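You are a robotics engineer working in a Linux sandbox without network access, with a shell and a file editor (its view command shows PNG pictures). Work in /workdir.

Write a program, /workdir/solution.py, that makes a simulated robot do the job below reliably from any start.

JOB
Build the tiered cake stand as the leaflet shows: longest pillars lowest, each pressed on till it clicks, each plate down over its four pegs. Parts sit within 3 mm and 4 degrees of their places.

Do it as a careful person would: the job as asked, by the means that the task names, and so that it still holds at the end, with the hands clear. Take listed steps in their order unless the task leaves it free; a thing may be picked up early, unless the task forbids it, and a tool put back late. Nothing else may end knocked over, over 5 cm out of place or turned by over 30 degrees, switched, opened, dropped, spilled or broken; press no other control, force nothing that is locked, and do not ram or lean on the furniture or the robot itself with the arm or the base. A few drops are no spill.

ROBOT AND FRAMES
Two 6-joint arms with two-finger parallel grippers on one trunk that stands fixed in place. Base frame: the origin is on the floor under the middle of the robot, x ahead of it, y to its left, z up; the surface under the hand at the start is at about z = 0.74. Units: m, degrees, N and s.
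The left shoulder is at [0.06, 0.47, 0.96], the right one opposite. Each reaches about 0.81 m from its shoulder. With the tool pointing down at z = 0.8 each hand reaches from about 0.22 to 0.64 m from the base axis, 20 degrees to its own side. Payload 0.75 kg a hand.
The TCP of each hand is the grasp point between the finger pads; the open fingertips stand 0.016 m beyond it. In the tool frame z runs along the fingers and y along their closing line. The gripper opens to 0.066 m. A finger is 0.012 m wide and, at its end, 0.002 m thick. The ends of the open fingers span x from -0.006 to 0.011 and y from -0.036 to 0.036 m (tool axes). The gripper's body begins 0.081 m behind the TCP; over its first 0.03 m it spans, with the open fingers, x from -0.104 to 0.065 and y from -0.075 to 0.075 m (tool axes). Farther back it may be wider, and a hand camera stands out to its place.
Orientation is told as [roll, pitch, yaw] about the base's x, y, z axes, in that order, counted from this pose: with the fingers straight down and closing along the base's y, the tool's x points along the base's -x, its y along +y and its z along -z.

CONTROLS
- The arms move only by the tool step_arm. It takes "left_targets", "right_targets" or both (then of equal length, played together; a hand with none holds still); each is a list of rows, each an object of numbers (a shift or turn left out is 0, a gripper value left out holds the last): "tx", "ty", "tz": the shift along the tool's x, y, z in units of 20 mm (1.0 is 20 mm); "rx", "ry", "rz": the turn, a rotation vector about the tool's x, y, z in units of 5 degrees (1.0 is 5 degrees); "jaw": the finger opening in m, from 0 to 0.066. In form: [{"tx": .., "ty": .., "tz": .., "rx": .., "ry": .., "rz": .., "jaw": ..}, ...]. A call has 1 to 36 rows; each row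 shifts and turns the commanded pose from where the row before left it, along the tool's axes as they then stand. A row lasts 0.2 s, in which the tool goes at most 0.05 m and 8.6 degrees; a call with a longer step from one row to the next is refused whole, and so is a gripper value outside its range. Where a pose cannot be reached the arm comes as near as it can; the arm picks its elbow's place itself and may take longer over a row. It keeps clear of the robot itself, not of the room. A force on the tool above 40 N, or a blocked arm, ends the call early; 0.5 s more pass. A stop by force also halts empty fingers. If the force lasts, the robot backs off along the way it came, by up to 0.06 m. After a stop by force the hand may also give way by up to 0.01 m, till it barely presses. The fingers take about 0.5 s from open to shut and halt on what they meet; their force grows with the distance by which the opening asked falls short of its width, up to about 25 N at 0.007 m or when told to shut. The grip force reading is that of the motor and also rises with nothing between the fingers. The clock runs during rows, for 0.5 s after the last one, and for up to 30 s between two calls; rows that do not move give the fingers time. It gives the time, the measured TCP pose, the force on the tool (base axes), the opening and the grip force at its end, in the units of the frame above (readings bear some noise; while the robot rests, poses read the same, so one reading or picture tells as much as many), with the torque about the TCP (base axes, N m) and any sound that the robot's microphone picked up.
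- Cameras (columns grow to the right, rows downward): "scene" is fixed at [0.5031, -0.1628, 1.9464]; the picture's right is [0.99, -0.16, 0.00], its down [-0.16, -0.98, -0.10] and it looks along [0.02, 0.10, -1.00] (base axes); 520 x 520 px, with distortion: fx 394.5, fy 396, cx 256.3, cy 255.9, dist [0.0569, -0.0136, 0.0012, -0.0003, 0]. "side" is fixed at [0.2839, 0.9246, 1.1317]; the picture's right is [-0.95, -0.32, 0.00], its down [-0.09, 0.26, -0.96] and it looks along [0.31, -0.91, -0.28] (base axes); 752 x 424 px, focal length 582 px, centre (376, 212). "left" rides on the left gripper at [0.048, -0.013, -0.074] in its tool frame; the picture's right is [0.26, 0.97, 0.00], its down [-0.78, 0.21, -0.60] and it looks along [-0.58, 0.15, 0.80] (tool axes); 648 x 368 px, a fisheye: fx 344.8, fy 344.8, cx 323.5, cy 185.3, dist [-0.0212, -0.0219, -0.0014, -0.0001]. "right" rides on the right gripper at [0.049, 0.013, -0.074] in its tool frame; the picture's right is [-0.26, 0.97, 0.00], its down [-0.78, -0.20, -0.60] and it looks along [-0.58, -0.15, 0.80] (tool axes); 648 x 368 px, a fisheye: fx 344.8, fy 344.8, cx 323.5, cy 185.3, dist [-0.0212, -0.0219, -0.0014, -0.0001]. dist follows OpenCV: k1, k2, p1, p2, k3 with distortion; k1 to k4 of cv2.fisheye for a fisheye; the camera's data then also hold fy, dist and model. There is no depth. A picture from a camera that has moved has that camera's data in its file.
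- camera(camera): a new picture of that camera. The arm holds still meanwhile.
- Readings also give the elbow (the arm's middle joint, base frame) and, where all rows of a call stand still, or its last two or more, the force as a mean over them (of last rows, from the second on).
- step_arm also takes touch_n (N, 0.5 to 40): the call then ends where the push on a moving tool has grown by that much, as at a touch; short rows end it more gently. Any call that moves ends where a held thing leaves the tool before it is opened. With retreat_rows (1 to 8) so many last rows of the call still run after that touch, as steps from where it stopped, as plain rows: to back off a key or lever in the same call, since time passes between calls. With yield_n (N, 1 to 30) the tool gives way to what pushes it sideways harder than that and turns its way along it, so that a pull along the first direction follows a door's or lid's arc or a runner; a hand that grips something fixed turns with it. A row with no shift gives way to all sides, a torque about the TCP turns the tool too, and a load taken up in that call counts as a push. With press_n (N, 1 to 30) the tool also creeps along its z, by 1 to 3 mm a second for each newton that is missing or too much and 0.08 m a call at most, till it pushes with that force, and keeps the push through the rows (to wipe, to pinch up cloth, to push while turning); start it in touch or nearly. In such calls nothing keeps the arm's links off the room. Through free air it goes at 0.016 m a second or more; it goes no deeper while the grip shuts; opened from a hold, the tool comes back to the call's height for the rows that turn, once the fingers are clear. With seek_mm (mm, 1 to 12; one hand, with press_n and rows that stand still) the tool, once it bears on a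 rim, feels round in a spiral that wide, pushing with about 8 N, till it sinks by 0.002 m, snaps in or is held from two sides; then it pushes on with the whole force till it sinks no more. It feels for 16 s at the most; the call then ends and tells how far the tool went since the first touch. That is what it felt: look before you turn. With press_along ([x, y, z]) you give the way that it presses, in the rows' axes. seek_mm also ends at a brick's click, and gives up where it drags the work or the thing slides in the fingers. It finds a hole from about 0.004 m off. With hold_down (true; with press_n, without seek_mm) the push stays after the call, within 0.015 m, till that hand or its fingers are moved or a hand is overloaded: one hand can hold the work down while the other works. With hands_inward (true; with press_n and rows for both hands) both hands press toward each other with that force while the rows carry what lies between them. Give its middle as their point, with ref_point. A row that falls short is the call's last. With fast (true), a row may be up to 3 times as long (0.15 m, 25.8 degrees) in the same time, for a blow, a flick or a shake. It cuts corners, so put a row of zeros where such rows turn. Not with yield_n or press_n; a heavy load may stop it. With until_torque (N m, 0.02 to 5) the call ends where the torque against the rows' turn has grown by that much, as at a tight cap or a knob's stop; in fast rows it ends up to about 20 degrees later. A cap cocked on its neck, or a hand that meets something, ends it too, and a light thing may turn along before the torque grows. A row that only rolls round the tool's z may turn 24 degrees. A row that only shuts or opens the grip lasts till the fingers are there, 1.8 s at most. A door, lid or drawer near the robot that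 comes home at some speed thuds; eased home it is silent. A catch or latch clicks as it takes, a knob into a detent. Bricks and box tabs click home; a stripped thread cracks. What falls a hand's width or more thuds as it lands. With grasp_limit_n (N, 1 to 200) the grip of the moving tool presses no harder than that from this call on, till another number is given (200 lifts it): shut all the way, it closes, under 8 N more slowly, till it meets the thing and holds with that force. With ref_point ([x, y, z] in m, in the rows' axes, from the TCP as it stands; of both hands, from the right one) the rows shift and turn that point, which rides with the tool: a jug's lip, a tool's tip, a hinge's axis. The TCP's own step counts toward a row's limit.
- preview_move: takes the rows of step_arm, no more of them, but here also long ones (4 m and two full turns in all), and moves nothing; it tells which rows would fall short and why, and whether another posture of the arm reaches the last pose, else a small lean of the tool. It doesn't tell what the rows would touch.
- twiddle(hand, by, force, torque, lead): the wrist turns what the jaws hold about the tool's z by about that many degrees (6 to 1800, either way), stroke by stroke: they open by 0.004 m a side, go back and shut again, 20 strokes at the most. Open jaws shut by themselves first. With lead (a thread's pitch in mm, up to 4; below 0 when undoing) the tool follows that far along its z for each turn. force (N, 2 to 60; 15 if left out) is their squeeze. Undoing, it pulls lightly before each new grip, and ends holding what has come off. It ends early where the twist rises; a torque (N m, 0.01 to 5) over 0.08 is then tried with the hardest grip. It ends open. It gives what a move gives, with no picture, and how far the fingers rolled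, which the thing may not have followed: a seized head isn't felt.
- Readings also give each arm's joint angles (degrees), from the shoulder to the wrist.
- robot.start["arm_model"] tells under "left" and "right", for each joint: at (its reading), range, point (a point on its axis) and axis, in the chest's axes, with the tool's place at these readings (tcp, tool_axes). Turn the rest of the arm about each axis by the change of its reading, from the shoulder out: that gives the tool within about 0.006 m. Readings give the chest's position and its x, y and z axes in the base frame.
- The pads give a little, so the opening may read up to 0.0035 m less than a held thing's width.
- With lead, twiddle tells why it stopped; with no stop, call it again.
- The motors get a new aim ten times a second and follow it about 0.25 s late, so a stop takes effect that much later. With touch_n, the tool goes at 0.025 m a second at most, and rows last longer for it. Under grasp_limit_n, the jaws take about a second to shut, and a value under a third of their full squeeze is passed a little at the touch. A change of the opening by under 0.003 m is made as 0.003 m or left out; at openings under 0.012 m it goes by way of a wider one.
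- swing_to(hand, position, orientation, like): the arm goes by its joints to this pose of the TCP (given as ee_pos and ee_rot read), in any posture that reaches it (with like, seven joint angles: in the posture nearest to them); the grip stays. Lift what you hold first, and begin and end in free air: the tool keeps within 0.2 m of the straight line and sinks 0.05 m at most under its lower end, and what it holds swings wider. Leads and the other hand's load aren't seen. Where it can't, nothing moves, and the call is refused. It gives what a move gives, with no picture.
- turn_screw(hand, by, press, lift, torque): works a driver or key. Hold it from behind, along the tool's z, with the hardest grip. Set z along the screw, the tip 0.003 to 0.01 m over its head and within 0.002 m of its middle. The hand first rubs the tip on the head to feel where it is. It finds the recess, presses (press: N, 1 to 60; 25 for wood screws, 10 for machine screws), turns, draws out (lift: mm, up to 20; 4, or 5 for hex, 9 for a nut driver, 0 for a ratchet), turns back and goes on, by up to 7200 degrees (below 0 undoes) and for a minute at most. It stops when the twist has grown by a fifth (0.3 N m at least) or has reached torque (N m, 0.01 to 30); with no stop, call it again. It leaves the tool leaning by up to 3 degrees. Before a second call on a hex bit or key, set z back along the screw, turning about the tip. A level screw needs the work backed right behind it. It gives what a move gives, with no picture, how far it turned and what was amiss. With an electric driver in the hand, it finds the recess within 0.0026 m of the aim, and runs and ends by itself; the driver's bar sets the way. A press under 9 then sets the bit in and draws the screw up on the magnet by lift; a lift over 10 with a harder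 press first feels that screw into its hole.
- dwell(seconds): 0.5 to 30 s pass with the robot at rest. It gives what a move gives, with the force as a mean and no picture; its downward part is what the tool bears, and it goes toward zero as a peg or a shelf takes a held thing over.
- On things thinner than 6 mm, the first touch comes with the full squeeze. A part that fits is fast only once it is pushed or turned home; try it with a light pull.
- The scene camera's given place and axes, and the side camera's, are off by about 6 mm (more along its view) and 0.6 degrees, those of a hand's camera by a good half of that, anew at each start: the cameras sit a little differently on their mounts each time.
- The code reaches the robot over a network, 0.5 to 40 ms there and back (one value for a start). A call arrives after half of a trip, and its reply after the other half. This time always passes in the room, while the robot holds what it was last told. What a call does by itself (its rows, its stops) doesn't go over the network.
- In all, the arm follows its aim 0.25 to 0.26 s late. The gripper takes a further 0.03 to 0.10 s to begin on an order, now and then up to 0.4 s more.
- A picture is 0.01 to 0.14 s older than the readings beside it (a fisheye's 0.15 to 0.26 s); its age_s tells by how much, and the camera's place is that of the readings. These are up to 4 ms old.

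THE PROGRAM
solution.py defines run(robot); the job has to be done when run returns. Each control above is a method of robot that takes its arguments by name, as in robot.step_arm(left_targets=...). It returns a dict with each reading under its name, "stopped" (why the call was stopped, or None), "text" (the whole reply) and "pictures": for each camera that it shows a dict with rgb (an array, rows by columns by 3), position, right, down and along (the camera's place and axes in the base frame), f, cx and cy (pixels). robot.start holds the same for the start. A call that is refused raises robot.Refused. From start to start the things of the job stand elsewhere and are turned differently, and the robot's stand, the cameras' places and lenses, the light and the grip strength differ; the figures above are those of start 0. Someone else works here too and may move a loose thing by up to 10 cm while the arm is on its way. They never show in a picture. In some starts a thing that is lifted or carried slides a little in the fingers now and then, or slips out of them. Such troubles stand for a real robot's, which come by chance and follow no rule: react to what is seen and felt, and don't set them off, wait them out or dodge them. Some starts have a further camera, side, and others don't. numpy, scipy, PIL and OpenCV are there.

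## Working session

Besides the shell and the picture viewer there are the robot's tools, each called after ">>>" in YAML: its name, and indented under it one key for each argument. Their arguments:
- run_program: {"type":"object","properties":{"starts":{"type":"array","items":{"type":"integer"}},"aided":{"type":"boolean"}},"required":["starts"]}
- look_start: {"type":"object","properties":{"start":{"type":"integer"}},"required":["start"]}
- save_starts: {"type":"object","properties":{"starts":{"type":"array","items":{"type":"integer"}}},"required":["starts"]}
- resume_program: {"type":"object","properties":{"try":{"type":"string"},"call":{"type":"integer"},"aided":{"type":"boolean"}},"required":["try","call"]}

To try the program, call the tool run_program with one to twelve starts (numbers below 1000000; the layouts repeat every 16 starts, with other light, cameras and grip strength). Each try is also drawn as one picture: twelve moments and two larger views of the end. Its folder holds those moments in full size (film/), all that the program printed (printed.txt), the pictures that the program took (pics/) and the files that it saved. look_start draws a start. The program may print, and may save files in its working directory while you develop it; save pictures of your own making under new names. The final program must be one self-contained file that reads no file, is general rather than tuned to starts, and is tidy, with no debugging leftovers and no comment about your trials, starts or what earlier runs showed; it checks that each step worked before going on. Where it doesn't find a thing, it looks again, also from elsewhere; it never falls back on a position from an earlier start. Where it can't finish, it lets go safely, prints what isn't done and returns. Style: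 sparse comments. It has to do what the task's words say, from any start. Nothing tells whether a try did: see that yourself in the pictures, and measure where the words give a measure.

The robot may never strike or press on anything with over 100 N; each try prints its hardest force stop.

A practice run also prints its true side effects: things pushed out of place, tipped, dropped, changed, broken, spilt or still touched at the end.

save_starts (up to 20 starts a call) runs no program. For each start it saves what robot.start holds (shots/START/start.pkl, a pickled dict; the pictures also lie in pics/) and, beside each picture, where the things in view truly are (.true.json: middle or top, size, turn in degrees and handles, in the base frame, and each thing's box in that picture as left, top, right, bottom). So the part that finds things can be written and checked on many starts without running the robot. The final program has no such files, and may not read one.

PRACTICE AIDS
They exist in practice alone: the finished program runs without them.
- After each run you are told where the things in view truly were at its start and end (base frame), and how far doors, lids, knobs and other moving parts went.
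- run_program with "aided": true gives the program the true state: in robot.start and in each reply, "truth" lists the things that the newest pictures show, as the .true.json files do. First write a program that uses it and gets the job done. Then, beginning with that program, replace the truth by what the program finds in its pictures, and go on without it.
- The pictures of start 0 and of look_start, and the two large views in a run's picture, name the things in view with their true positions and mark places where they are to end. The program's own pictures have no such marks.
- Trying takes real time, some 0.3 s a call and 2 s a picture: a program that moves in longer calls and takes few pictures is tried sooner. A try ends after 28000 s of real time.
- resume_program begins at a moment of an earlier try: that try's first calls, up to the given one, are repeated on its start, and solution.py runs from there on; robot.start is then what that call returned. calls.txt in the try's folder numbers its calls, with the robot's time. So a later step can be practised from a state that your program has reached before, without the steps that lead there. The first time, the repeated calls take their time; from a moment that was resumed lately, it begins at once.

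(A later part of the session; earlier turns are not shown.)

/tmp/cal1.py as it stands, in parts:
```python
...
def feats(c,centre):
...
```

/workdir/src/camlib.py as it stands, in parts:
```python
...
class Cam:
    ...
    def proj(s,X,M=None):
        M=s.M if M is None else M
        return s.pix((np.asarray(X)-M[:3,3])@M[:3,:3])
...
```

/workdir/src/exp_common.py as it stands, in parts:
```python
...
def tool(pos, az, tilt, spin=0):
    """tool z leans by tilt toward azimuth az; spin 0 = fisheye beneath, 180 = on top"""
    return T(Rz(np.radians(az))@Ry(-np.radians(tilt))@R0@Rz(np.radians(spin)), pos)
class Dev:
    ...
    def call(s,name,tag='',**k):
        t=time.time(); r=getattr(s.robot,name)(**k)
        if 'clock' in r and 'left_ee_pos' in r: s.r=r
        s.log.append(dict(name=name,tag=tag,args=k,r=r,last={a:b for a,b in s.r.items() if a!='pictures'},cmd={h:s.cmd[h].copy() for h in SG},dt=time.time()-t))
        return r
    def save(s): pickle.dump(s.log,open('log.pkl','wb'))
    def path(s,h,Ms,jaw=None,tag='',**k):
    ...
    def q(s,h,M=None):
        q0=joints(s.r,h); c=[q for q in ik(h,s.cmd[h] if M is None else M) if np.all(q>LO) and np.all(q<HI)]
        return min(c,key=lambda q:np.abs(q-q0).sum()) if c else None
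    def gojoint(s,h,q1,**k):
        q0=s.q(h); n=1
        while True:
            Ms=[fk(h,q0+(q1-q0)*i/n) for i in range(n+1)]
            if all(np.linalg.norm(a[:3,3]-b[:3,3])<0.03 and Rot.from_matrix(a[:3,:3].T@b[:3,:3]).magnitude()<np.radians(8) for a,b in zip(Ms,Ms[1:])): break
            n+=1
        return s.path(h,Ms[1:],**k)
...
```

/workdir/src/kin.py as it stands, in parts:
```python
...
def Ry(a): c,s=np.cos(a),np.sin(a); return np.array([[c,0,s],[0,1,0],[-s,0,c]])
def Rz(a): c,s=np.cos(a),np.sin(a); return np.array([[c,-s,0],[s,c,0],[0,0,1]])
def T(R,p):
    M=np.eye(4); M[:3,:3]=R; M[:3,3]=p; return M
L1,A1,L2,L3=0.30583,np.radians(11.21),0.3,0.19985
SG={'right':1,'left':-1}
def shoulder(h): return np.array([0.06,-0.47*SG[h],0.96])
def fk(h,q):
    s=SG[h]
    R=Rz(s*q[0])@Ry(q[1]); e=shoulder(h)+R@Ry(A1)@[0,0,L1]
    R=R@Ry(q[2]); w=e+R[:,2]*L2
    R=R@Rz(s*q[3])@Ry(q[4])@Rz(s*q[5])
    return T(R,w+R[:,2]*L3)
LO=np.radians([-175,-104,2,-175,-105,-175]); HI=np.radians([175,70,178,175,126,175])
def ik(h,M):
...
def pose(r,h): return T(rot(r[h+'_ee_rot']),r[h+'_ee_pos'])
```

```bash
cd /workdir; cat > /tmp/cal2.py <<'EOF'
import sys; sys.path.insert(0,'src')
from kin import *; from camlib import *
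import pickle
from scipy.optimize import least_squares
np.set_printoptions(precision=4,suppress=True,linewidth=200)
D=pickle.load(open('/tmp/D.pkl','rb'))
def ring(r,a0,z): a=np.radians(a0+90*np.arange(4)); return np.stack([r*np.cos(a),r*np.sin(a),z+0*a],1)
def model(d,g):
    if 'base' in d['nm']: return dict(r=g[0],zr=0,g=ring(g[1],d['yaw']+45,g[2]),h=None)
    return dict(r=g[3],zr=0,g=np.vstack([ring(g[4],d['yaw']+45,g[5]),[0,0,g[6]]]),h=ring(0.074,d['yaw'],0))
def dM(x): return T(Rot.from_rotvec(x[3:]).as_matrix(),x[:3])
def res(d,M,g,assoc=None):
    m=model(d,g); c=d['cam']
    X=c.onz(d['rim'],d['ce'][2],M)-d['ce']; X=X/np.linalg.norm(X,axis=1)[:,None]*m['r']+d['ce']
    t=np.stack([-(X-d['ce'])[:,1],(X-d['ce'])[:,0],0*X[:,0]],1)*1e-3
    u=c.proj(X,M); tt=c.proj(X+t,M)-u; tt/=np.linalg.norm(tt,axis=1)[:,None]
    e=(u-d['rim']); r=[(e[:,0]*tt[:,1]-e[:,1]*tt[:,0])*0.4]
    for kind,i,p in d.get('as',[]): r.append(c.proj(m[kind][i]+d['ce'],M)-p)
    return np.concatenate(r)
g=np.array([0.116,0.072,0.005,0.0955,0.055,0.005,0.009])
for d in D:
    M=d['cam'].M.copy()
    for it in range(2):
        s=least_squares(lambda x:np.r_[res(d,M@dM(x),g),x[:3]*20,x[3:]*8],np.zeros(6),loss='soft_l1',x_scale=[.01]*3+[.03]*3); M=M@dM(s.x)
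        m=model(d,g); d['as']=[]
        for kind,p,a in d['bl']:
            if m[kind] is None: continue
            e=np.linalg.norm(d['cam'].proj(m[kind]+d['ce'],M)-p,axis=1)
            if e.min()<(14 if it==0 else 4): d['as'].append((kind,e.argmin(),p))
    d['M']=M
def full(x): return np.concatenate([res(d,d['M']@dM(x[7+6*i:13+6*i]),x[:7]) for i,d in enumerate(D)]+[[(x[1]-0.074)*1e5]])
s=least_squares(full,np.r_[g,np.zeros(6*len(D))],loss='soft_l1',f_scale=0.4,x_scale=0.01,max_nfev=15)
g=s.x[:7]; print(g)
for i,d in enumerate(D):
    d['M']=d['M']@dM(s.x[7+6*i:13+6*i]); r=res(d,d['M'],g); M0=d['cam'].M
    print(i,d['nm'][:5],len(d['as']),'rms %.2f'%np.sqrt(np.mean(r**2)),np.round((d['M'][:3,3]-M0[:3,3])*1e3,1),np.round(Rot.from_matrix(d['M'][:3,:3]@M0[:3,:3].T).as_rotvec(degrees=True),2),d['last']['right_joint angles'])
pickle.dump((D,g),open('/tmp/D2.pkl','wb'))
EOF
time python3 /tmp/cal2.py
```

```text
[0.117  0.074  0.0033 0.0958 0.0553 0.0056 0.0091]
0 large 9 rms 0.17 [-3.  13.9  3.4] [-3.1  -1.15 -1.45] [18.7, 38.2, 0.0, 65.2, -1.7, 90.2, -47.7]
1 cake  4 rms 0.25 [ 6.3  4.4 -6.2] [-1.71 -2.42 -1.92] [56.1, 43.9, 0.0, 45.4, -0.2, 93.9, 28.0]
2 cake  4 rms 0.21 [ 4.1  5.3 -3.3] [-2.03 -2.27 -1.46] [58.1, 49.2, 0.0, 41.7, -0.5, 88.0, 43.5]
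3 large 9 rms 0.08 [ 1.4 11.4 -1.6] [-2.46 -1.73 -0.32] [27.3, 18.1, 0.0, 98.2, 0.9, 63.6, 9.0]
4 cake  4 rms 0.18 [-4.6  7.6 -3.5] [-2.26 -1.44 -1.49] [37.6, 28.9, 0.0, 73.9, 4.1, 71.7, -52.8]
5 cake  4 rms 0.46 [ 6.1  9.7 -0.7] [-2.54 -1.09  0.58] [44.6, 21.3, 0.0, 93.1, 3.5, 54.7, -18.3]
6 large 9 rms 0.11 [ 0.8  8.6 -0.3] [-1.97 -1.49  0.48] [27.4, 12.0, 0.0, 109.8, 0.3, 53.8, 7.1]
7 cake  4 rms 0.24 [-4.3  5.  -3.6] [-1.83 -1.08 -1.93] [40.6, 28.9, 0.0, 81.8, 5.5, 58.1, -53.6]
8 cake  4 rms 0.30 [ 2.4  8.2 -4.5] [-0.96 -1.87 -0.94] [57.4, 31.9, 0.0, 73.3, -1.5, 67.1, 24.3]
9 large 9 rms 0.12 [-4.3  8.1 -0.9] [-2.43 -2.46 -1.3 ] [23.2, 32.6, 0.0, 59.5, -5.8, 106.1, -27.4]
10 cake  4 rms 0.48 [ 4.   8.4 -6.9] [-1.87 -1.27 -1.  ] [47.7, 20.3, 0.0, 93.9, 7.1, 56.5, -12.5]
11 cake  4 rms 0.17 [-6.8 11.1 -4.1] [-1.84 -1.77 -2.82] [42.3, 44.7, 0.0, 40.4, -0.1, 99.0, -40.7]
12 large 9 rms 0.20 [ 5.  10.   3.2] [-1.96  0.53  1.09] [10.2, 13.5, 0.0, 111.3, 7.1, 43.8, -56.4]
13 cake  3 rms 3.79 [ 8.4  2.  -1.5] [-1.3  -0.99 -1.89] [48.9, 40.5, 0.0, 60.6, -1.2, 75.0, -6.7]
14 cake  4 rms 0.35 [ -6.3   9.7 -11.8] [-3.25 -0.45  0.46] [33.0, 29.8, 0.0, 74.0, 53.2, 49.6, 96.0]
15 large 9 rms 0.61 [-0.7 12.6 -8.2] [-1.84  1.49  0.74] [1.1, 27.5, 0.0, 84.2, 37.2, 50.5, 147.1]
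16 cake  4 rms 0.26 [-9.   7.4 -6.7] [-2.92 -0.67 -0.63] [31.1, 37.4, 0.0, 69.2, 31.8, 42.6, 162.3]
17 cake  2 rms 5.37 [-3.5 -8.  -8.5] [-0.08 -0.61 -2.17] [41.2, 51.7, 0.0, 46.8, 19.1, 51.0, 155.9]
18 large 9 rms 0.15 [ 2.1  1.7 -7.3] [-0.95  1.18  0.12] [9.2, 14.4, 0.0, 96.2, 37.0, 42.8, 119.0]
19 cake  2 rms 5.55 [ 6.  -0.9 -6.3] [-1.26 -0.25 -1.57] [49.8, 45.6, 0.0, 56.8, 4.7, 41.9, 148.1]
20 cake  4 rms 0.42 [-9.4 20.3 -8.8] [-3.43 -0.32  2.03] [31.4, 30.2, 0.0, 89.4, 63.3, 26.8, 125.8]
21 large 9 rms 0.14 [-0.4  6.5 -3.4] [-1.65  0.1  -0.89] [19.2, 35.0, 0.0, 65.2, 8.4, 62.2, 149.8]
22 cake  4 rms 0.19 [-7.5  4.9 -8.3] [-4.16 -0.18 -0.47] [28.2, 51.5, 0.0, 51.4, 46.0, 54.9, 155.1]
23 cake  4 rms 0.20 [  3.7   4.8 -11.1] [-2.    0.86 -1.67] [42.4, 34.0, 0.0, 74.0, 36.6, 41.0, 111.1]
24 large 9 rms 0.17 [-0.5  3.2 -4.6] [-0.63  0.64  0.77] [11.8, 10.1, 0.0, 103.2, 20.8, 31.3, 167.4]
25 cake  4 rms 0.33 [-2.   3.1 -8.1] [-1.45  0.01 -0.87] [43.5, 32.8, 0.0, 81.1, 25.0, 20.9, 150.8]
26 cake  4 rms 0.40 [ -5.1  10.7 -11.1] [-2.22  0.2   0.51] [37.9, 32.5, 0.0, 89.7, 66.5, 25.3, 86.1]
27 large 9 rms 0.15 [-1.7  7.3 -5.3] [-0.69  0.43  0.43] [15.0, 7.7, 0.0, 104.9, 40.1, 34.3, 98.0]
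28 cake  4 rms 0.17 [ 2.4 -2.3 -7.9] [-2.05 -0.74 -1.92] [43.8, 46.6, 0.0, 50.5, 23.0, 54.6, 129.3]
29 cake  3 rms 5.02 [ 1.2  0.3 -4.7] [-0.65 -0.41 -1.1 ] [52.1, 46.8, 0.0, 52.6, -9.4, 45.8, 168.5]
30 large 9 rms 0.13 [ 0.1  8.9 -3.2] [-2.27 -1.07 -0.41] [28.0, 17.3, 0.0, 93.8, 13.8, 45.4, 102.2]
31 cake  4 rms 0.26 [ -3.5   3.8 -10.2] [-2.34 -0.43  0.02] [40.5, 38.4, 0.0, 75.5, 38.2, 30.2, 119.8]
32 cake  4 rms 0.22 [  2.5   7.8 -12.6] [-2.2   1.06 -0.97] [39.1, 28.7, 0.0, 82.0, 48.4, 38.8, 88.7]
33 large 9 rms 0.12 [-1.3  3.  -5. ] [-0.88  0.53  0.27] [15.6, 19.5, 0.0, 100.5, 32.2, 28.4, 129.8]
34 cake  4 rms 0.24 [-2.  -0.5 -9.2] [-1.85 -0.83 -1.57] [41.8, 45.5, 0.0, 56.0, 21.1, 46.8, 149.1]
35 cake  4 rms 0.41 [-11.7  16.6 -17.5] [-4.61 -1.42 -1.03] [34.2, 36.3, 0.0, 66.5, 44.2, 47.6, 115.1]
36 cake  0 rms 2.44 [ -18.9 -125.7  -52.6] [24.73 -3.28 -3.11] [44.1, 43.4, 0.0, 73.2, 43.2, 22.1, 125.4]
37 cake  0 rms 2.06 [ -46.7 -109.5  -65.1] [ 23.98 -11.07  -4.72] [44.2, 44.9, 0.0, 73.1, 42.4, 21.9, 126.4]
38 cake  0 rms 2.26 [ -42.6 -110.1  -60.1] [23.88 -9.36 -4.5 ] [44.5, 44.8, 0.0, 73.2, 42.5, 21.8, 126.4]
39 cake  0 rms 2.38 [ -42.6 -111.7  -60.3] [23.7  -9.21 -4.44] [44.5, 44.4, 0.0, 73.3, 42.6, 21.8, 126.2]
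real	0m24.790s
user	0m25.367s
sys	0m0.216s
```

```bash
cd /workdir; cat > /tmp/cal3.py <<'EOF'
exec(open('/tmp/cal2.py').read().split("g=np.array")[0])
D,g=pickle.load(open('/tmp/D2.pkl','rb'))
h='right'
prev=None
for d in D:
    d['q']=ik(h,pose(d['last'],h))[0]; d['qc']=ik(h,d['cmd'][h])[0]
    d['dir']=np.sign(d['q']-prev) if prev is not None else np.zeros(6); prev=d['q']
D=[d for d in D if np.sqrt(np.mean(res(d,d['M'],g)**2))<0.7]
for d in D:
    r0=res(d,d['M'],g); J=np.array([(res(d,d['M']@dM(e*1e-5),g)-r0)/1e-5 for e in np.eye(6)]).T
    C=np.linalg.inv(J.T@J)*0.6**2; C+=np.diag([.0003]*3+[.001]*3)**2
    d['W']=np.linalg.cholesky(np.linalg.inv(C)).T; d['sd']=np.sqrt(np.diag(C))
print('sd',np.mean([d['sd'] for d in D],0))
TC=np.linalg.inv(pose(D[0]['last'],h))@D[0]['cam'].M
def frames(h,q):
    s=SG[h]; out=[]
    R=Rz(s*q[0]); out.append((shoulder(h),s*R[:,2])); R=R@Ry(q[1]); out.append((shoulder(h),R[:,1])); e=shoulder(h)+R@Ry(A1)@[0,0,L1]
    R=R@Ry(q[2]); out.append((e,R[:,1])); w=e+R[:,2]*L2; out.append((w,s*R[:,2]))
    R=R@Rz(s*q[3]); out.append((w,R[:,1])); R=R@Ry(q[4]); out.append((w,s*R[:,2])); R=R@Rz(s*q[5])
    return out,e,w,R
def grav(h,q):
    F,e,w,R=frames(h,q); sh=shoulder(h)
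    ms=[(0.8,sh+(e-sh)*0.7,1),(0.32,e+(w-e)*0.35,2),(0.41,e+(w-e)*0.8,3),(0.12,w+R[:,2]*0.04,4),(0.6,w+R@[-0.012,0,0.075],5)]
    return np.array([sum(np.cross(p-F[j][0],[0,0,-9.81*m])@F[j][1] for m,p,k in ms if k>=j) for j in range(6)])
for d in D: d['tau']=grav(h,d['q'])
print(np.array([d['tau'] for d in D]).mean(0),np.array([d['tau'] for d in D]).std(0))
def fit(terms):
    def parts(x): return x[:6],x[6:12],x[12:18],x[18:].reshape(-1,6)
    def err(x,d):
        off,cam,w,ex=parts(x); q=d['q']+off
        for t,a in zip(terms,ex): q=q+a*t(d)
        M=fk(h,q)@TC@dM(cam); M0=d['M'].copy()
        k=0 if 'base' in d['nm'] else 3
        if k: M0=T(np.eye(3),d['ce']+[w[0],w[1],0])@T(Rz(w[2]),[0,0,0])@T(np.eye(3),-d['ce'])@M0
        else: M0=T(np.eye(3),d['ce']+[0,0,w[3]])@T(Rz(w[4]),[0,0,0])@T(np.eye(3),-d['ce'])@M0
        E=np.linalg.inv(M0)@M
        return np.r_[E[:3,3],Rot.from_matrix(E[:3,:3]).as_rotvec()],M0,M
    pr=np.r_[[.03]*6,[.003]*3,[.006]*3,.0005,.0005,.006,.002,.006,1,[.05]*6*len(terms)]
    f=lambda x:np.concatenate([d['W']@err(x,d)[0] for d in D]+[x/pr])
    s=least_squares(f,np.zeros(len(pr)),x_scale=pr); off,cam,w,ex=parts(s.x)
    tip=np.linalg.inv(TC)[:,3]
    E=np.array([(lambda a:(a[1]@tip-a[2]@tip)[:3])(err(s.x,d)) for d in D]); A=np.array([err(s.x,d)[0][3:] for d in D])
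    print('chi',np.sqrt(np.mean(s.fun**2)),'tip rms mm',np.sqrt((E**2).mean(0))*1e3,'ang',np.degrees(np.sqrt((A**2).mean(0))))
    print(' off',np.degrees(off),'cam',cam[:3]*1e3,np.degrees(cam[3:]),'w',w); print(' ex',np.degrees(ex))
    return s,E
fit([])
fit([lambda d:d['tau']])
fit([lambda d:d['dir']])
fit([lambda d:d['tau'],lambda d:d['dir']])
fit([lambda d:np.sin(d['q']),lambda d:np.cos(d['q']),lambda d:d['dir']])
fit([lambda d:d['tau'],lambda d:np.tanh(d['tau']/0.05),lambda d:d['dir']])
EOF
time python3 /tmp/cal3.py
```

```text
sd [0.0019 0.0018 0.0006 0.0061 0.0064 0.0034]
[ 0.      7.2502  3.361  -0.0914  0.1088 -0.0008] [0.     1.0219 0.1507 0.0841 0.0745 0.0132]
chi 3.7036792425790566 tip rms mm [2.68   3.6301 2.112 ] ang [0.5704 0.827  0.5953]
 off [ 0.896   0.2647 -0.8306 -3.202   0.6819  3.0021] cam [2.1699 1.8962 3.7319] [-0.2447  0.3306  0.3628] w [ 0.0018 -0.0065 -0.0111  0.0062  0.0031  0.    ]
 ex []
chi 3.5156142431607122 tip rms mm [2.6054 3.7119 2.1208] ang [0.6033 0.8058 0.5746]
 off [ 0.8683  1.2576 -0.4327 -3.0785  1.0138  2.86  ] cam [1.7793 2.5391 2.3225] [-0.3861  0.2874  0.329 ] w [ 0.0013 -0.0066 -0.0099  0.0074  0.0052  0.    ]
 ex [[-0.     -0.0966 -0.2053  0.1076 -2.2317  9.0431]]
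chi 2.8768982203397373 tip rms mm [2.3052 3.146  1.899 ] ang [0.5532 0.7644 0.5558]
 off [ 1.0323  0.1907 -0.64   -3.1657  0.4155  2.9528] cam [2.0399 2.7246 3.2767] [-0.12    0.3514  0.3778] w [ 0.0014 -0.0032 -0.0051  0.0067  0.003   0.    ]
 ex [[-0.2631 -0.2663 -0.2456 -0.2433 -0.0735 -0.2011]]
chi 2.802505979431683 tip rms mm [2.2317 3.1741 1.9313] ang [0.5658 0.7549 0.5256]
 off [ 1.0306  0.4464 -0.6808 -3.16    0.5048  2.9364] cam [1.9286 2.9901 2.5225] [-0.1764  0.3438  0.3729] w [ 0.0013 -0.0034 -0.0056  0.0068  0.0028  0.    ]
 ex [[-0.     -0.0167 -0.0068 -0.441  -1.2643  7.0556]
 [-0.2564 -0.2579 -0.2488 -0.2386 -0.0966 -0.1889]]
chi 2.5688838052160827 tip rms mm [2.0845 3.0383 1.7956] ang [0.4716 0.7506 0.5407]
 off [ 1.5498 -0.8454 -0.5274 -2.1121  0.338   3.1992] cam [ 2.083   3.931  -1.5618] [-0.086   0.282   0.3383] w [ 0.0008  0.0017  0.0029  0.006   0.0015 -0.    ]
 ex [[-1.3283  0.5222 -0.7741 -1.0627 -0.0661  0.1408]
 [ 0.6133  1.9527  0.0348 -0.9907 -0.0959 -0.1643]
 [-0.2139 -0.2588 -0.2665 -0.2227 -0.0668 -0.3239]]
chi 2.7420190946928003 tip rms mm [2.2268 3.18   1.9414] ang [0.5729 0.7396 0.5054]
 off [ 1.0293  0.165  -0.2558 -3.1895  0.4646  2.9009] cam [1.9411 3.1    2.0183] [-0.1768  0.3393  0.3676] w [ 0.0015 -0.0032 -0.0054  0.0067  0.0029 -0.    ]
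 ex [[ 0.     -0.0287  0.0648  0.0538 -1.9679 -0.5385]
 [ 0.      0.4582 -0.7104 -0.1686  0.1136  0.5761]
 [-0.2558 -0.2611 -0.2602 -0.2402 -0.1043 -0.1944]]
real	0m5.165s
user	0m5.106s
sys	0m0.115s
```

```bash
cd /workdir; python3 - <<'EOF'
s=open('/tmp/cal3.py').read()
s=s.split("fit([])")[0]
s+='''
L=pickle.load(open('runs/004_start4/log.pkl','rb'))
def apply(M,row): return M@T(Rot.from_rotvec(np.radians(5)*np.array([row['rx'],row['ry'],row['rz']])).as_matrix(),0.02*np.array([row['tx'],row['ty'],row['tz']]))
vel={}
for a,b in zip(L,L[1:]):
    if b['tag']=='cal' and a['name']=='step_arm':
        row=a['args']['right_targets'][-1]; M=a['cmd'][h]; M0=M@np.linalg.inv(apply(np.eye(4),row))
        vel[b['last']['clock']]=np.degrees(ik(h,M)[0]-ik(h,M0)[0])
for d in D:
    d['v']=vel[d['last']['clock']]
    E=np.linalg.inv(pose(d['last'],h)@TC)@d['cam'].M
    print(np.round(E[:3,3]*1e3,1),np.round(Rot.from_matrix(E[:3,:3]).as_rotvec(degrees=True),2),np.round(d['v'],1))
fit([lambda d:d['v']])
fit([lambda d:d['v'],lambda d:d['dir']])
fit([lambda d:d['v'],lambda d:d['dir'],lambda d:d['tau']])
fit([lambda d:d['dir'],lambda d:np.sin(2*d['q']),lambda d:np.cos(2*d['q'])])
'''
open('/tmp/cal4.py','w').write(s)
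EOF
python3 /tmp/cal4.py
```

```text
sd [0.0019 0.0018 0.0006 0.0061 0.0064 0.0034]
[ 0.      7.2502  3.361  -0.0914  0.1088 -0.0008] [0.     1.0219 0.1507 0.0841 0.0745 0.0132]
[0. 0. 0.] [-0.  0.  0.] [-3.   1.2  0.5 -0.2 -0.7 -7.8]
[-0.3  0.6  0.1] [ 0.07 -0.08  0.07] [ 2.8  0.4 -1.6  0.2  0.3  5.8]
[-0.7  0.3  0.2] [ 0.06 -0.07 -0.01] [ 1.1  2.7 -1.7 -0.3 -3.4  7.7]
[-0.3  0.3  0. ] [-0.   -0.08 -0.01] [-2.8 -3.   5.2  0.1 -2.2 -3.1]
[-0.3  0.5  0.3] [-0.06 -0.02 -0.  ] [ 1.   1.2 -2.5  0.3  0.8 -6.2]
[-0.6  0.4  0.2] [-0.    0.05  0.  ] [ 1.8 -2.4  5.1 -0.1 -4.3  8.7]
[-0.3  0.6  0.3] [ 0.03 -0.08 -0.01] [-2.9 -1.6  2.8 -0.6 -0.2  4.3]
[-0.4  0.8  0.2] [-0.01 -0.04 -0.03] [ 1.4  1.9 -2.9  0.6  0.4 -6.2]
[-0.4  0.3  0.3] [ 0.03 -0.09  0.01] [ 2.1  0.4 -1.  -0.9  1.1  9.8]
[-0.6  0.2 -0.2] [-0.01 -0.05 -0.06] [-2.8  0.  -1.2 -0.4  3.3 -4.4]
[-0.4  0.6  0.1] [-0.05 -0.04 -0.01] [ 2.7 -1.4  3.9  1.5 -5.6  1.8]
[-0.2  0.1  0.1] [-0.03 -0.01 -0.05] [ -1.1   5.1 -10.8  -1.5   8.6  -5.8]
[-0.2  0.5  0.3] [-0.01 -0.06  0.03] [-2.9 -3.   6.5  0.6 -5.1 -1.4]
[-0.  -0.  -0.1] [-0.04 -0.22  0.02] [-1.8  0.7  1.6  6.1 -3.  -0. ]
[-0.5  0.1  0.3] [-0.18 -0.09  0.03] [-2.6 -0.4  0.8 -1.4  0.1  4.3]
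[-0.4  0.1  0. ] [-0.17 -0.15  0.02] [ 2.7  1.1 -1.5 -0.4 -0.7  1.3]
[-0.4  0.3  0.2] [-0.11 -0.14  0.02] [-2.5 -3.   3.8  1.4 -0.6 -2.8]
[-0.5  0.4  0.1] [-0.11 -0.19  0.04] [-2.6 -2.5  4.8  8.3 -2.2 -3. ]
[-0.   0.2  0.2] [-0.13 -0.08 -0.03] [-1.2  0.6 -2.5 -5.6  3.6  2.4]
[-0.7  0.4 -0.1] [-0.13 -0.15 -0.02] [ 1.1  2.  -1.6  4.9 -1.1  0.6]
[-0.3 -0.2 -0.2] [-0.07 -0.17  0.01] [ 1.8 -2.4  2.8 -1.3 -1.7 -5.5]
[-0.2  0.2 -0.2] [-0.19 -0.09  0.03] [-2.4 -1.8  2.2 -1.3 -0.7  4.4]
[-0.5 -0.3  0.2] [-0.17 -0.2  -0.01] [ 2.4  1.9 -1.8  0.4 -0.8 -1.3]
[-0.2 -0.2 -0.3] [-0.12 -0.24 -0.  ] [ -1.4  -0.5   2.4  10.7   1.2 -16.5]
[-0.   0.  -0.1] [-0.1  -0.15 -0.01] [-2.5 -2.7  1.6 -3.1  1.   1.5]
[-0.1 -0.   0.1] [-0.08 -0.17 -0.01] [ 2.4  3.4 -4.6 -1.3  1.7  2.5]
[-0.2  0.4  0.2] [-0.04 -0.14 -0.04] [-2.7 -3.4  4.6  2.6 -0.  -7.4]
[-0.5 -0.2  0.1] [-0.1  -0.16  0.01] [ 1.6  2.9 -2.5  3.  -1.9  2.3]
[-0.  -0.1 -0. ] [-0.1  -0.23 -0.08] [-0.4 -2.9  1.9  2.5  2.4 -7.8]
[-0.5  0.2 -0.3] [-0.12 -0.13 -0.  ] [-2.3 -0.9  1.9 -1.7 -1.2  4.2]
[-0.2  0.2 -0. ] [-0.15 -0.12  0.02] [ 2.4  2.5 -4.2 -0.9  1.8  1.7]
[-0.4 -0.   0. ] [-0.15 -0.22 -0.07] [ -2.5  -3.7   4.    7.8   0.1 -11.5]
chi 2.1320473906180757 tip rms mm [2.0022 2.5832 1.5519] ang [0.4321 0.5991 0.3616]
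 off [ 1.0575  0.0601 -0.6385 -3.0333  0.5306  2.7978] cam [1.7359 1.5815 4.6989] [-0.163   0.3152  0.3475] w [ 0.0011  0.0009  0.0006  0.0061  0.0064 -0.    ]
 ex [[-0.2008 -0.1497 -0.1341 -0.1993 -0.1359 -0.0991]]
chi 2.0710268232291162 tip rms mm [1.9504 2.5774 1.5307] ang [0.4358 0.5946 0.3443]
 off [ 1.0525  0.0805 -0.6659 -3.0136  0.5392  2.7237] cam [1.5911 1.5917 4.589 ] [-0.1559  0.2955  0.3313] w [ 0.0011  0.0012  0.0019  0.0062  0.007  -0.    ]
 ex [[-0.2315 -0.1378 -0.1277 -0.2206 -0.1246 -0.1217]
 [ 0.0559 -0.0589 -0.0569  0.0696 -0.0392  0.13  ]]
chi 2.0002715170932457 tip rms mm [1.9152 2.5424 1.56  ] ang [0.4089 0.5986 0.3295]
 off [ 1.067   0.4129  0.0037 -3.1086  0.5884  2.6388] cam [1.3075 2.0513 3.0756] [-0.2144  0.323   0.3515] w [ 0.0013  0.0012  0.0034  0.0061  0.0083 -0.    ]
 ex [[-0.2329 -0.1565 -0.1412 -0.229  -0.1311 -0.1183]
 [ 0.0585 -0.0295 -0.0409  0.0701 -0.0328  0.0854]
 [-0.     -0.0012 -0.2723 -1.2966 -0.2444 -1.0254]]
chi 2.563215287789388 tip rms mm [2.0434 3.0399 1.8032] ang [0.4821 0.7481 0.5374]
 off [ 1.4001  0.3636 -0.9293 -3.1112  0.2661  3.1272] cam [ 2.1831  3.854  -1.0751] [-0.1042  0.2822  0.3333] w [0.0005 0.0017 0.003  0.0061 0.0018 0.    ]
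 ex [[-0.2106 -0.2515 -0.2606 -0.2311 -0.0615 -0.227 ]
 [-0.3686  0.4329 -0.0342 -0.4052 -0.0769 -0.1859]
 [ 0.7074  0.5292  0.2597  0.0157 -0.0527 -0.2159]]
```

```bash
cd /workdir; cat > src/e3.py <<'EOF'
def run(robot):
    d=Dev(robot)
    rng=np.random.default_rng(1)
    tr={t['name']:np.array(t['centre']) for t in robot.start['truth']}
    B=tr['cake stand base']
    for h in ('right','left'):
        o='left' if h=='right' else 'right'; s=SG[h]
        P=tr['large cake plate' if h=='right' else 'medium cake plate']
        qq=d.q(o).copy(); qq[1]=0; qq[2]=np.radians(70); d.gojoint(o,qq); qq[0]=np.radians(-5); d.gojoint(o,qq)
        CAM=np.array([0.048,0.013*s,-0.074]); AL=np.array([-0.58,-0.15*s,0.8])
        poses=[]
        while len(poses)<36:
            k=len(poses)
            tgt=B if k%2 else P
            v=(tgt-shoulder(h)); az0=np.degrees(np.arctan2(v[1],v[0]))
            if k<14: M=tool([0,0,0],az0+rng.uniform(-60,60),rng.uniform(-25,25),rng.uniform(-90,90))
            else: M=tool([0,0,0],az0+rng.uniform(-45,45),rng.uniform(10,60),180+rng.uniform(-50,50))
            dist=rng.uniform(0.22,0.32)
            M[:3,3]=tgt+rng.normal(0,0.01,3)-M[:3,:3]@(AL*dist+CAM)
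            q=[q for q in ik(h,M) if np.all(q>LO+.05) and np.all(q<HI-.05) and q[4]>0.2 and q[2]>0.6 and (k<14 or q[5]*(1 if k<25 else -1)>0)]
            if not q or M[2,3]<0.88 or (M@[-0.104,0,-0.081,1])[2]<0.87 or (M@[-0.104,0,-0.081,1])[0]>0.66: continue
            poses.append(q[0])
        for i,q in enumerate(poses):
            if i in (14,25):
                qq=d.q(h).copy(); qq[1]-=0.3; d.gojoint(h,qq); qq[5]=q[5]; d.gojoint(h,qq)
            d.gojoint(h,q); d.path(h,[d.cmd[h]]*2)
            d.call('camera',tag='cal',camera=h)
        for jaw in (0.05,0.035,0.02,0.0,0.066):
            d.path(h,[d.cmd[h]]*3,jaw=jaw); d.call('camera',tag='jaw',camera=h)
    d.save()
EOF
cat src/kin.py src/exp_common.py src/e3.py > solution.py
```

```text
(no output)
```

>>> run_program:
  starts: [9,14]
  aided: true

```text
start 9: the program ran to its end; ended at 350 s after 248 calls; force stops 0; side effects: none; picture: runs/005_start9/film.png
truly, at the start (base frame, m): cake stand base middle [0.513, -0.032, 0.754], turned -89.0 degrees; large cake plate middle [0.55, -0.341, 0.759], turned -100.0 degrees; medium cake plate middle [0.58, 0.275, 0.759], turned -92.0 degrees; small cake plate middle [0.42, 0.346, 0.77], turned -92.0 degrees; long pillar middle [0.436, -0.23, 0.789], turned -100.0 degrees; long pillar middle [0.426, -0.289, 0.789], turned -100.0 degrees; long pillar middle [0.416, -0.348, 0.789], turned -100.0 degrees; long pillar middle [0.406, -0.408, 0.789], turned -100.0 degrees; medium pillar middle [0.38, -0.221, 0.782], turned -100.0 degrees; medium pillar middle [0.37, -0.28, 0.782], turned -100.0 degrees; medium pillar middle [0.351, -0.358, 0.76], turned -20.0 degrees; medium pillar middle [0.351, -0.398, 0.782], turned -100.0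 degrees; short pillar middle [0.394, 0.262, 0.76], turned -122.0 degrees; short pillar middle [0.468, 0.216, 0.76], turned -100.0 degrees; short pillar middle [0.392, 0.13, 0.756], turned -134.0 degrees; short pillar middle [0.335, 0.169, 0.757], turned 133.0 degrees
truly, at the end (base frame, m): cake stand base middle [0.513, -0.032, 0.754], turned -89.0 degrees; large cake plate middle [0.55, -0.341, 0.759], turned -100.0 degrees; medium cake plate middle [0.58, 0.275, 0.759], turned -92.0 degrees; small cake plate middle [0.42, 0.346, 0.77], turned -92.0 degrees; long pillar middle [0.436, -0.23, 0.789], turned -100.0 degrees; long pillar middle [0.426, -0.289, 0.789], turned -100.0 degrees; long pillar middle [0.416, -0.348, 0.789], turned -100.0 degrees; long pillar middle [0.406, -0.408, 0.789], turned -100.0 degrees; medium pillar middle [0.38, -0.221, 0.782], turned -100.0 degrees; medium pillar middle [0.37, -0.28, 0.782], turned -100.0 degrees; medium pillar middle [0.351, -0.358, 0.76], turned -20.0 degrees; medium pillar middle [0.351, -0.398, 0.782], turned -100.0 degrees; short pillar middle [0.394, 0.262, 0.76], turned -122.0 degrees; short pillar middle [0.468, 0.216, 0.76], turned -100.0 degrees; short pillar middle [0.392, 0.13, 0.756], turned -134.0 degrees; short pillar middle [0.335, 0.169, 0.757], turned 133.0 degrees

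start 14: the program ran to its end; ended at 358 s after 250 calls; force stops 0; side effects: none; picture: runs/005_start14/film.png
truly, at the start (base frame, m): cake stand base middle [0.478, 0.049, 0.754], turned 1.0 degrees; large cake plate middle [0.553, -0.27, 0.759], turned -90.0 degrees; medium cake plate middle [0.579, 0.338, 0.759], turned -92.0 degrees; small cake plate middle [0.42, 0.41, 0.77], turned -92.0 degrees; long pillar middle [0.423, -0.18, 0.789], turned -90.0 degrees; long pillar middle [0.422, -0.24, 0.789], turned -90.0 degrees; long pillar middle [0.383, -0.438, 0.752], turned -99.0 degrees; long pillar middle [0.439, -0.416, 0.757], turned -3.0 degrees; medium pillar middle [0.367, -0.179, 0.782], turned -90.0 degrees; medium pillar middle [0.366, -0.239, 0.782], turned -90.0 degrees; medium pillar middle [0.366, -0.299, 0.782], turned -90.0 degrees; medium pillar middle [0.385, -0.37, 0.76], turned 105.0 degrees; short pillar middle [0.372, 0.312, 0.76], turned -138.0 degrees; short pillar middle [0.47, 0.249, 0.76], turned 86.0 degrees; short pillar middle [0.55, 0.457, 0.76], turned 179.0 degrees; short pillar middle [0.327, 0.214, 0.752], turned 92.0 degrees
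truly, at the end (base frame, m): cake stand base middle [0.478, 0.049, 0.754], turned 1.0 degrees; large cake plate middle [0.553, -0.27, 0.759], turned -90.0 degrees; medium cake plate middle [0.579, 0.338, 0.759], turned -92.0 degrees; small cake plate middle [0.42, 0.41, 0.77], turned -92.0 degrees; long pillar middle [0.423, -0.18, 0.789], turned -90.0 degrees; long pillar middle [0.422, -0.24, 0.789], turned -90.0 degrees; long pillar middle [0.383, -0.438, 0.752], turned -99.0 degrees; long pillar middle [0.439, -0.416, 0.757], turned -3.0 degrees; medium pillar middle [0.367, -0.179, 0.782], turned -90.0 degrees; medium pillar middle [0.366, -0.239, 0.782], turned -90.0 degrees; medium pillar middle [0.366, -0.299, 0.782], turned -90.0 degrees; medium pillar middle [0.385, -0.37, 0.76], turned 105.0 degrees; short pillar middle [0.372, 0.312, 0.76], turned -138.0 degrees; short pillar middle [0.47, 0.249, 0.76], turned 86.0 degrees; short pillar middle [0.55, 0.457, 0.76], turned 179.0 degrees; short pillar middle [0.327, 0.214, 0.752], turned 92.0 degrees
```

```bash
ls /workdir/runs
```

```text
002_start10
003_start0
004_start4
005_start14
005_start9
```

```bash
cd /workdir; ls -l --time-style=full-iso runs/005_start*/{solution.py,log.pkl}; cat > /tmp/cal5.py <<'EOF'
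exec(open('/tmp/cal1.py').read().split("if __name__")[0])
def ring(r,a0,z): a=np.radians(a0+90*np.arange(4)); return np.stack([r*np.cos(a),r*np.sin(a),z+0*a],1)
def dM(x): return T(Rot.from_rotvec(x[3:]).as_matrix(),x[:3])
def model(d,g):
    if 'base' in d['nm']: return dict(r=g[0],g=ring(g[1],d['yaw']+45,g[2]),h=None)
    if 'large' in d['nm']: return dict(r=g[3],g=np.vstack([ring(g[4],d['yaw']+45,g[5]),[0,0,g[6]]]),h=ring(g[1],d['yaw'],0))
    return dict(r=g[7],g=np.vstack([ring(g[8],d['yaw']+45,g[5]),[0,0,g[6]]]),h=ring(g[4],d['yaw'],0))
def res(d,M,g):
    m=model(d,g); c=d['cam']
    X=c.onz(d['rim'],d['ce'][2],M)-d['ce']; X=X/np.linalg.norm(X,axis=1)[:,None]*m['r']+d['ce']
    t=np.stack([-(X-d['ce'])[:,1],(X-d['ce'])[:,0],0*X[:,0]],1)*1e-3
    u=c.proj(X,M); tt=c.proj(X+t,M)-u; tt/=np.linalg.norm(tt,axis=1)[:,None]
    e=(u-d['rim']); r=[(e[:,0]*tt[:,1]-e[:,1]*tt[:,0])*0.4]
    for kind,i,p in d.get('as',[]): r.append(c.proj(m[kind][i]+d['ce'],M)-p)
    return np.concatenate(r)
g=np.array([0.117,0.074,0.004,0.0958,0.0553,0.0056,0.009,0.0758,0.036])
if __name__=='__main__':
 ALL={}
 for run in ('005_start9','005_start14'):
  L=pickle.load(open(f'runs/{run}/log.pkl','rb')); print(sum(l['dt'] for l in L))
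  tr={t['name']:t for l in L if l['name']=='camera' for t in l['r']['truth']}
  for h in SG:
   D=[]; k=-1
   for l in L:
    if l['tag']!='cal' or h not in l['r']['pictures']: continue
    c=Cam(l['r']['pictures'][h]); k+=1
    nm='cake stand base' if k%2 else 'large cake plate' if h=='right' else 'medium cake plate'
    ce=np.array(tr[nm]['centre']); ce[2]=0.760 if 'base' in nm else 0.754
    try: rim,bl=feats(c,ce)
    except Exception as e: print(e); continue
    if len(rim)<30: continue
    d=dict(cam=c,nm=nm,rim=rim,bl=bl,ce=ce,yaw=tr[nm]['yaw'],last=l['last'],cmd=l['cmd'])
    M=c.M.copy()
    for it in range(3):
        s=least_squares(lambda x:np.r_[res(d,M@dM(x),g),x[:3]*200*(it<2),x[3:]*40*(it<2)],np.zeros(6),loss='soft_l1',x_scale=[.01]*3+[.03]*3,max_nfev=30); M=M@dM(s.x)
        m=model(d,g); d['as']=[]
        for kind,p,a in d['bl']:
            if m[kind] is None: continue
            e=np.linalg.norm(d['cam'].proj(m[kind]+d['ce'],M)-p,axis=1)
            if e.min()<(14 if it==0 else 4): d['as'].append((kind,e.argmin(),p))
    d['M']=M; r=np.sqrt(np.mean(res(d,M,g)**2))
    if r<0.8 and len(d['as'])>=3: D.append(d)
   print(run,h,len(D),[len(d['as']) for d in D]); ALL[run,h]=D
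 pickle.dump(ALL,open('/tmp/ALL.pkl','wb'))
EOF
time python3 /tmp/cal5.py
```

```text
-rw-r--r-- 1 agent agent 59862839 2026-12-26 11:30:51.838520114 +0000 runs/005_start14/log.pkl
-rw-r--r-- 1 agent agent     5785 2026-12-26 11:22:08.644437768 +0000 runs/005_start14/solution.py
-rw-r--r-- 1 agent agent 59851786 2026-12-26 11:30:40.574519765 +0000 runs/005_start9/log.pkl
-rw-r--r-- 1 agent agent     5785 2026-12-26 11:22:05.771953295 +0000 runs/005_start9/solution.py
513.1337237358093
005_start9 right 34 [9, 4, 9, 3, 9, 4, 9, 4, 9, 9, 4, 9, 4, 9, 4, 9, 4, 9, 4, 9, 4, 9, 4, 9, 4, 9, 4, 9, 4, 9, 4, 9, 4, 9]
005_start9 left 33 [9, 4, 9, 4, 8, 4, 7, 9, 4, 9, 4, 9, 4, 9, 4, 9, 4, 9, 4, 9, 4, 9, 4, 9, 9, 9, 4, 9, 4, 9, 4, 9, 4]
521.6543846130371
005_start14 right 30 [9, 3, 9, 4, 9, 4, 9, 9, 9, 4, 9, 4, 9, 9, 4, 9, 4, 9, 4, 9, 4, 9, 4, 9, 4, 9, 4, 9, 3, 9]
005_start14 left 31 [9, 4, 8, 4, 8, 3, 9, 4, 3, 9, 4, 9, 4, 9, 4, 9, 9, 3, 9, 4, 9, 9, 4, 9, 4, 9, 9, 3, 9, 9, 4]
real	0m13.727s
user	0m13.099s
sys	0m0.617s
```

```bash
cd /workdir; cat > /tmp/cal6.py <<'EOF'
exec(open('/tmp/cal5.py').read().split("if __name__=='__main__':\n ALL")[0])
ALL=pickle.load(open('/tmp/ALL.pkl','rb'))
def frames(h,q):
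    s=SG[h]; out=[]
    R=Rz(s*q[0]); out.append((shoulder(h),s*R[:,2])); R=R@Ry(q[1]); out.append((shoulder(h),R[:,1])); e=shoulder(h)+R@Ry(A1)@[0,0,L1]
    R=R@Ry(q[2]); out.append((e,R[:,1])); w=e+R[:,2]*L2; out.append((w,s*R[:,2]))
    R=R@Rz(s*q[3]); out.append((w,R[:,1])); R=R@Ry(q[4]); out.append((w,s*R[:,2])); R=R@Rz(s*q[5])
    return out,e,w,R
def grav(h,q):
    F,e,w,R=frames(h,q); sh=shoulder(h)
    ms=[(0.8,sh+(e-sh)*0.7,1),(0.32,e+(w-e)*0.35,2),(0.41,e+(w-e)*0.8,3),(0.12,w+R[:,2]*0.04,4),(0.6,w+R@[-0.012,0,0.075],5)]
    return np.array([sum(np.cross(p-F[j][0],[0,0,-9.81*m])@F[j][1] for m,p,k in ms if k>=j) for j in range(6)])
for (run,h),D in ALL.items():
    E=np.array([np.linalg.inv(pose(d['last'],h))@d['cam'].M for d in D]); TC=T(Rot.from_matrix(E[:,:3,:3]).mean().as_matrix(),E[:,:3,3].mean(0))
    if __name__=='__main__': print(TC[:3,3],E[:,:3,3].std(0))
    prev=None
    for d in D:
        d['TC']=TC; d['q']=ik(h,d['cam'].M@np.linalg.inv(TC))[0]; d['qc']=ik(h,d['cmd'][h])[0]; d['tau']=grav(h,d['q'])
        d['dir']=np.sign(d['q']-prev) if prev is not None else np.zeros(6); prev=d['q']
        r0=res(d,d['M'],g); J=np.array([(res(d,d['M']@dM(e*1e-5),g)-r0)/1e-5 for e in np.eye(6)]).T
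        C=np.linalg.inv(J.T@J)*0.6**2; C+=np.diag([.0003]*3+[.001]*3)**2
        d['W']=np.linalg.cholesky(np.linalg.inv(C)).T
def fit(key,terms,show=True,sd=0.05):
    D=ALL[key]; h=key[1]; TC=D[0]['TC']
    def parts(x): return x[:6],x[6:12],x[12:20],x[20:].reshape(-1,6)
    def err(x,d):
        off,cam,w,ex=parts(x); q=d['q']+off
        for t,a in zip(terms,ex): q=q+a*t(d)
        M=fk(h,q)@TC@dM(cam); k=0 if 'base' in d['nm'] else 4
        M0=T(Rz(w[k+3]),d['ce']+w[k:k+3])@T(np.eye(3),-d['ce'])@d['M']
        E=np.linalg.inv(M0)@M
        return np.r_[E[:3,3],Rot.from_matrix(E[:3,:3]).as_rotvec()],M0,M
    pr=np.r_[[.03]*6,[.003]*3,[.006]*3,[.0005,.0005,.002,.006]*2,[sd]*6*len(terms)]
    f=lambda x:np.concatenate([d['W']@err(x,d)[0] for d in D]+[x/pr])
    s=least_squares(f,np.zeros(len(pr)),x_scale=pr,max_nfev=6); off,cam,w,ex=parts(s.x)
    tip=np.linalg.inv(TC)[:,3]
    E=np.array([(lambda a:(a[1]@tip-a[2]@tip)[:3])(err(s.x,d)) for d in D]); A=np.array([err(s.x,d)[0][3:] for d in D])
    print(key,'chi %.2f'%np.sqrt(np.mean(s.fun**2)),'tip rms mm',np.sqrt((E**2).mean(0))*1e3,'ang',np.degrees(np.sqrt((A**2).mean(0))))
    if show: print(' off',np.degrees(off).round(2),'cam',(cam[:3]*1e3).round(1),np.degrees(cam[3:]).round(2),'w',(w*1e3).round(1)); print(np.degrees(ex).round(2))
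    return s,E
if __name__=='__main__':
  for key in ALL:
    fit(key,[])
    fit(key,[lambda d:d['tau']])
    fit(key,[lambda d:d['tau'],lambda d:d['dir']])
EOF
time python3 /tmp/cal6.py
```

```text
[ 0.0488  0.0129 -0.0746] [0.0002 0.0002 0.0002]
[ 0.0486 -0.0128 -0.0743] [0.0005 0.0007 0.0002]
[ 0.0489  0.013  -0.0749] [0.0004 0.0002 0.0002]
[ 0.0485 -0.013  -0.0747] [0.0008 0.0008 0.0003]
('005_start9', 'right') chi 1.15 tip rms mm [1.2095 1.1027 1.4083] ang [0.3406 0.267  0.1104]
 off [ 0.35  0.29 -0.29 -1.14  0.15  1.29] cam [ 0.4 -0.7 -3.2] [-0.14  0.38  0.34] w [-1.3 -1.   0.2  4.2  0.5 -0.2 -2.5  3.3]
[]
('005_start9', 'right') chi 1.10 tip rms mm [1.2148 1.1055 1.3576] ang [0.3484 0.2616 0.1055]
 off [ 0.35  0.59 -0.24 -1.13  0.19  1.28] cam [ 0.5 -0.6 -3.3] [-0.16  0.36  0.32] w [-0.8 -0.6  0.1  4.3  1.  -0.  -2.8  3.3]
[[ 0.   -0.02 -0.08 -0.42  0.02  0.56]]
('005_start9', 'right') chi 1.08 tip rms mm [1.2167 1.1006 1.3385] ang [0.3451 0.2586 0.106 ]
 off [ 0.35  0.53 -0.22 -1.13  0.19  1.3 ] cam [ 0.5 -0.6 -3.4] [-0.16  0.36  0.33] w [-0.9 -0.7  0.4  4.   0.9 -0.  -2.6  3.2]
[[ 0.   -0.01 -0.08 -0.43  0.05  0.4 ]
 [-0.   -0.02 -0.01 -0.    0.02 -0.01]]
('005_start9', 'left') chi 1.21 tip rms mm [1.1578 1.2454 1.1676] ang [0.2753 0.328  0.1182]
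 off [-1.46 -0.16 -0.44  3.56  1.52 -1.05] cam [-3.5 -3.5 -2.5] [0.02 0.21 0.26] w [-0.5 -0.2  0.6 20.7 -1.4  0.7  0.5 18.4]
[]
('005_start9', 'left') chi 1.13 tip rms mm [1.0777 1.234  1.1041] ang [0.267  0.3157 0.1194]
 off [-1.48 -0.04  0.39  3.6   1.64 -1.14] cam [-3.3 -3.3 -2.9] [-0.02  0.2   0.26] w [-0.1 -0.6  1.  19.6 -1.   0.5  0.6 17.5]
[[-0.    0.01 -0.33 -0.33  0.02 -0.42]]
('005_start9', 'left') chi 1.11 tip rms mm [1.094  1.229  1.1214] ang [0.2701 0.3205 0.1156]
 off [-1.49 -0.08  0.48  3.62  1.63 -1.16] cam [-3.3 -3.4 -2.7] [-0.02  0.21  0.26] w [-0.  -0.5  1.  19.5 -1.   0.3  0.6 17.1]
[[-0.    0.01 -0.35 -0.29  0.08 -0.08]
 [-0.02 -0.01 -0.03 -0.01  0.   -0.04]]
('005_start14', 'right') chi 1.33 tip rms mm [1.3862 2.0574 1.8647] ang [0.5824 0.489  0.166 ]
 off [ 0.34  0.05  0.19 -0.38 -1.41 -1.18] cam [-0.9  2.6  0.3] [0.17 0.21 0.11] w [ 0.2  0.3 -0.1  3.   2.3  0.9 -1.8 -4.3]
[]
('005_start14', 'right') chi 1.27 tip rms mm [1.3942 2.016  1.8251] ang [0.581  0.4635 0.1703]
 off [ 0.33 -0.38  0.54 -0.37 -1.34 -1.14] cam [-0.9  2.9 -0.7] [0.13 0.2  0.11] w [-0.1 -0.1  1.4  2.6  1.9  0.7  0.  -4.7]
[[-0.    0.05 -0.09 -0.35 -0.37 -1.24]]
('005_start14', 'right') chi 1.23 tip rms mm [1.3848 2.0193 1.8115] ang [0.5781 0.4687 0.1757]
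 off [ 0.34 -0.37  0.62 -0.38 -1.34 -1.11] cam [-0.9  2.9 -0.7] [0.12 0.2  0.11] w [ 0.  -0.3  1.5  1.7  1.8  1.   0.1 -4.1]
[[-0.    0.04 -0.11 -0.44 -0.38 -1.65]
 [-0.03  0.   -0.01 -0.03 -0.    0.04]]
('005_start14', 'left') chi 1.41 tip rms mm [1.733  2.0967 1.3931] ang [0.7918 0.4586 0.1524]
 off [-0.27 -0.08  0.19  0.69 -0.    0.51] cam [ 3.8 -2.6 -8.9] [-0.39  0.24  0.1 ] w [-0.9  1.2 -1.3  2.8 -1.2  0.2 -4.  -8.3]
[]
('005_start14', 'left') chi 1.35 tip rms mm [1.6767 2.0982 1.3197] ang [0.7929 0.4456 0.1651]
 off [-0.28  0.06  1.04  0.7  -0.04  0.55] cam [ 3.6 -2.9 -8.2] [-0.39  0.26  0.11] w [-0.5  0.7 -2.7  3.4 -0.7  0.1 -5.6 -7.7]
[[-0.    0.   -0.3   0.02  0.66  3.09]]
('005_start14', 'left') chi 1.31 tip rms mm [1.6745 2.0969 1.3036] ang [0.7863 0.4402 0.1789]
 off [-0.27  0.12  1.02  0.68 -0.04  0.56] cam [ 3.7 -2.9 -8.3] [-0.38  0.25  0.1 ] w [-0.7  0.7 -2.6  3.1 -0.6  0.2 -5.4 -7.5]
[[-0.   -0.   -0.29  0.07  0.61  2.89]
 [ 0.02  0.01 -0.02  0.02 -0.02  0.04]]
real	0m7.598s
user	0m7.566s
sys	0m0.129s
```

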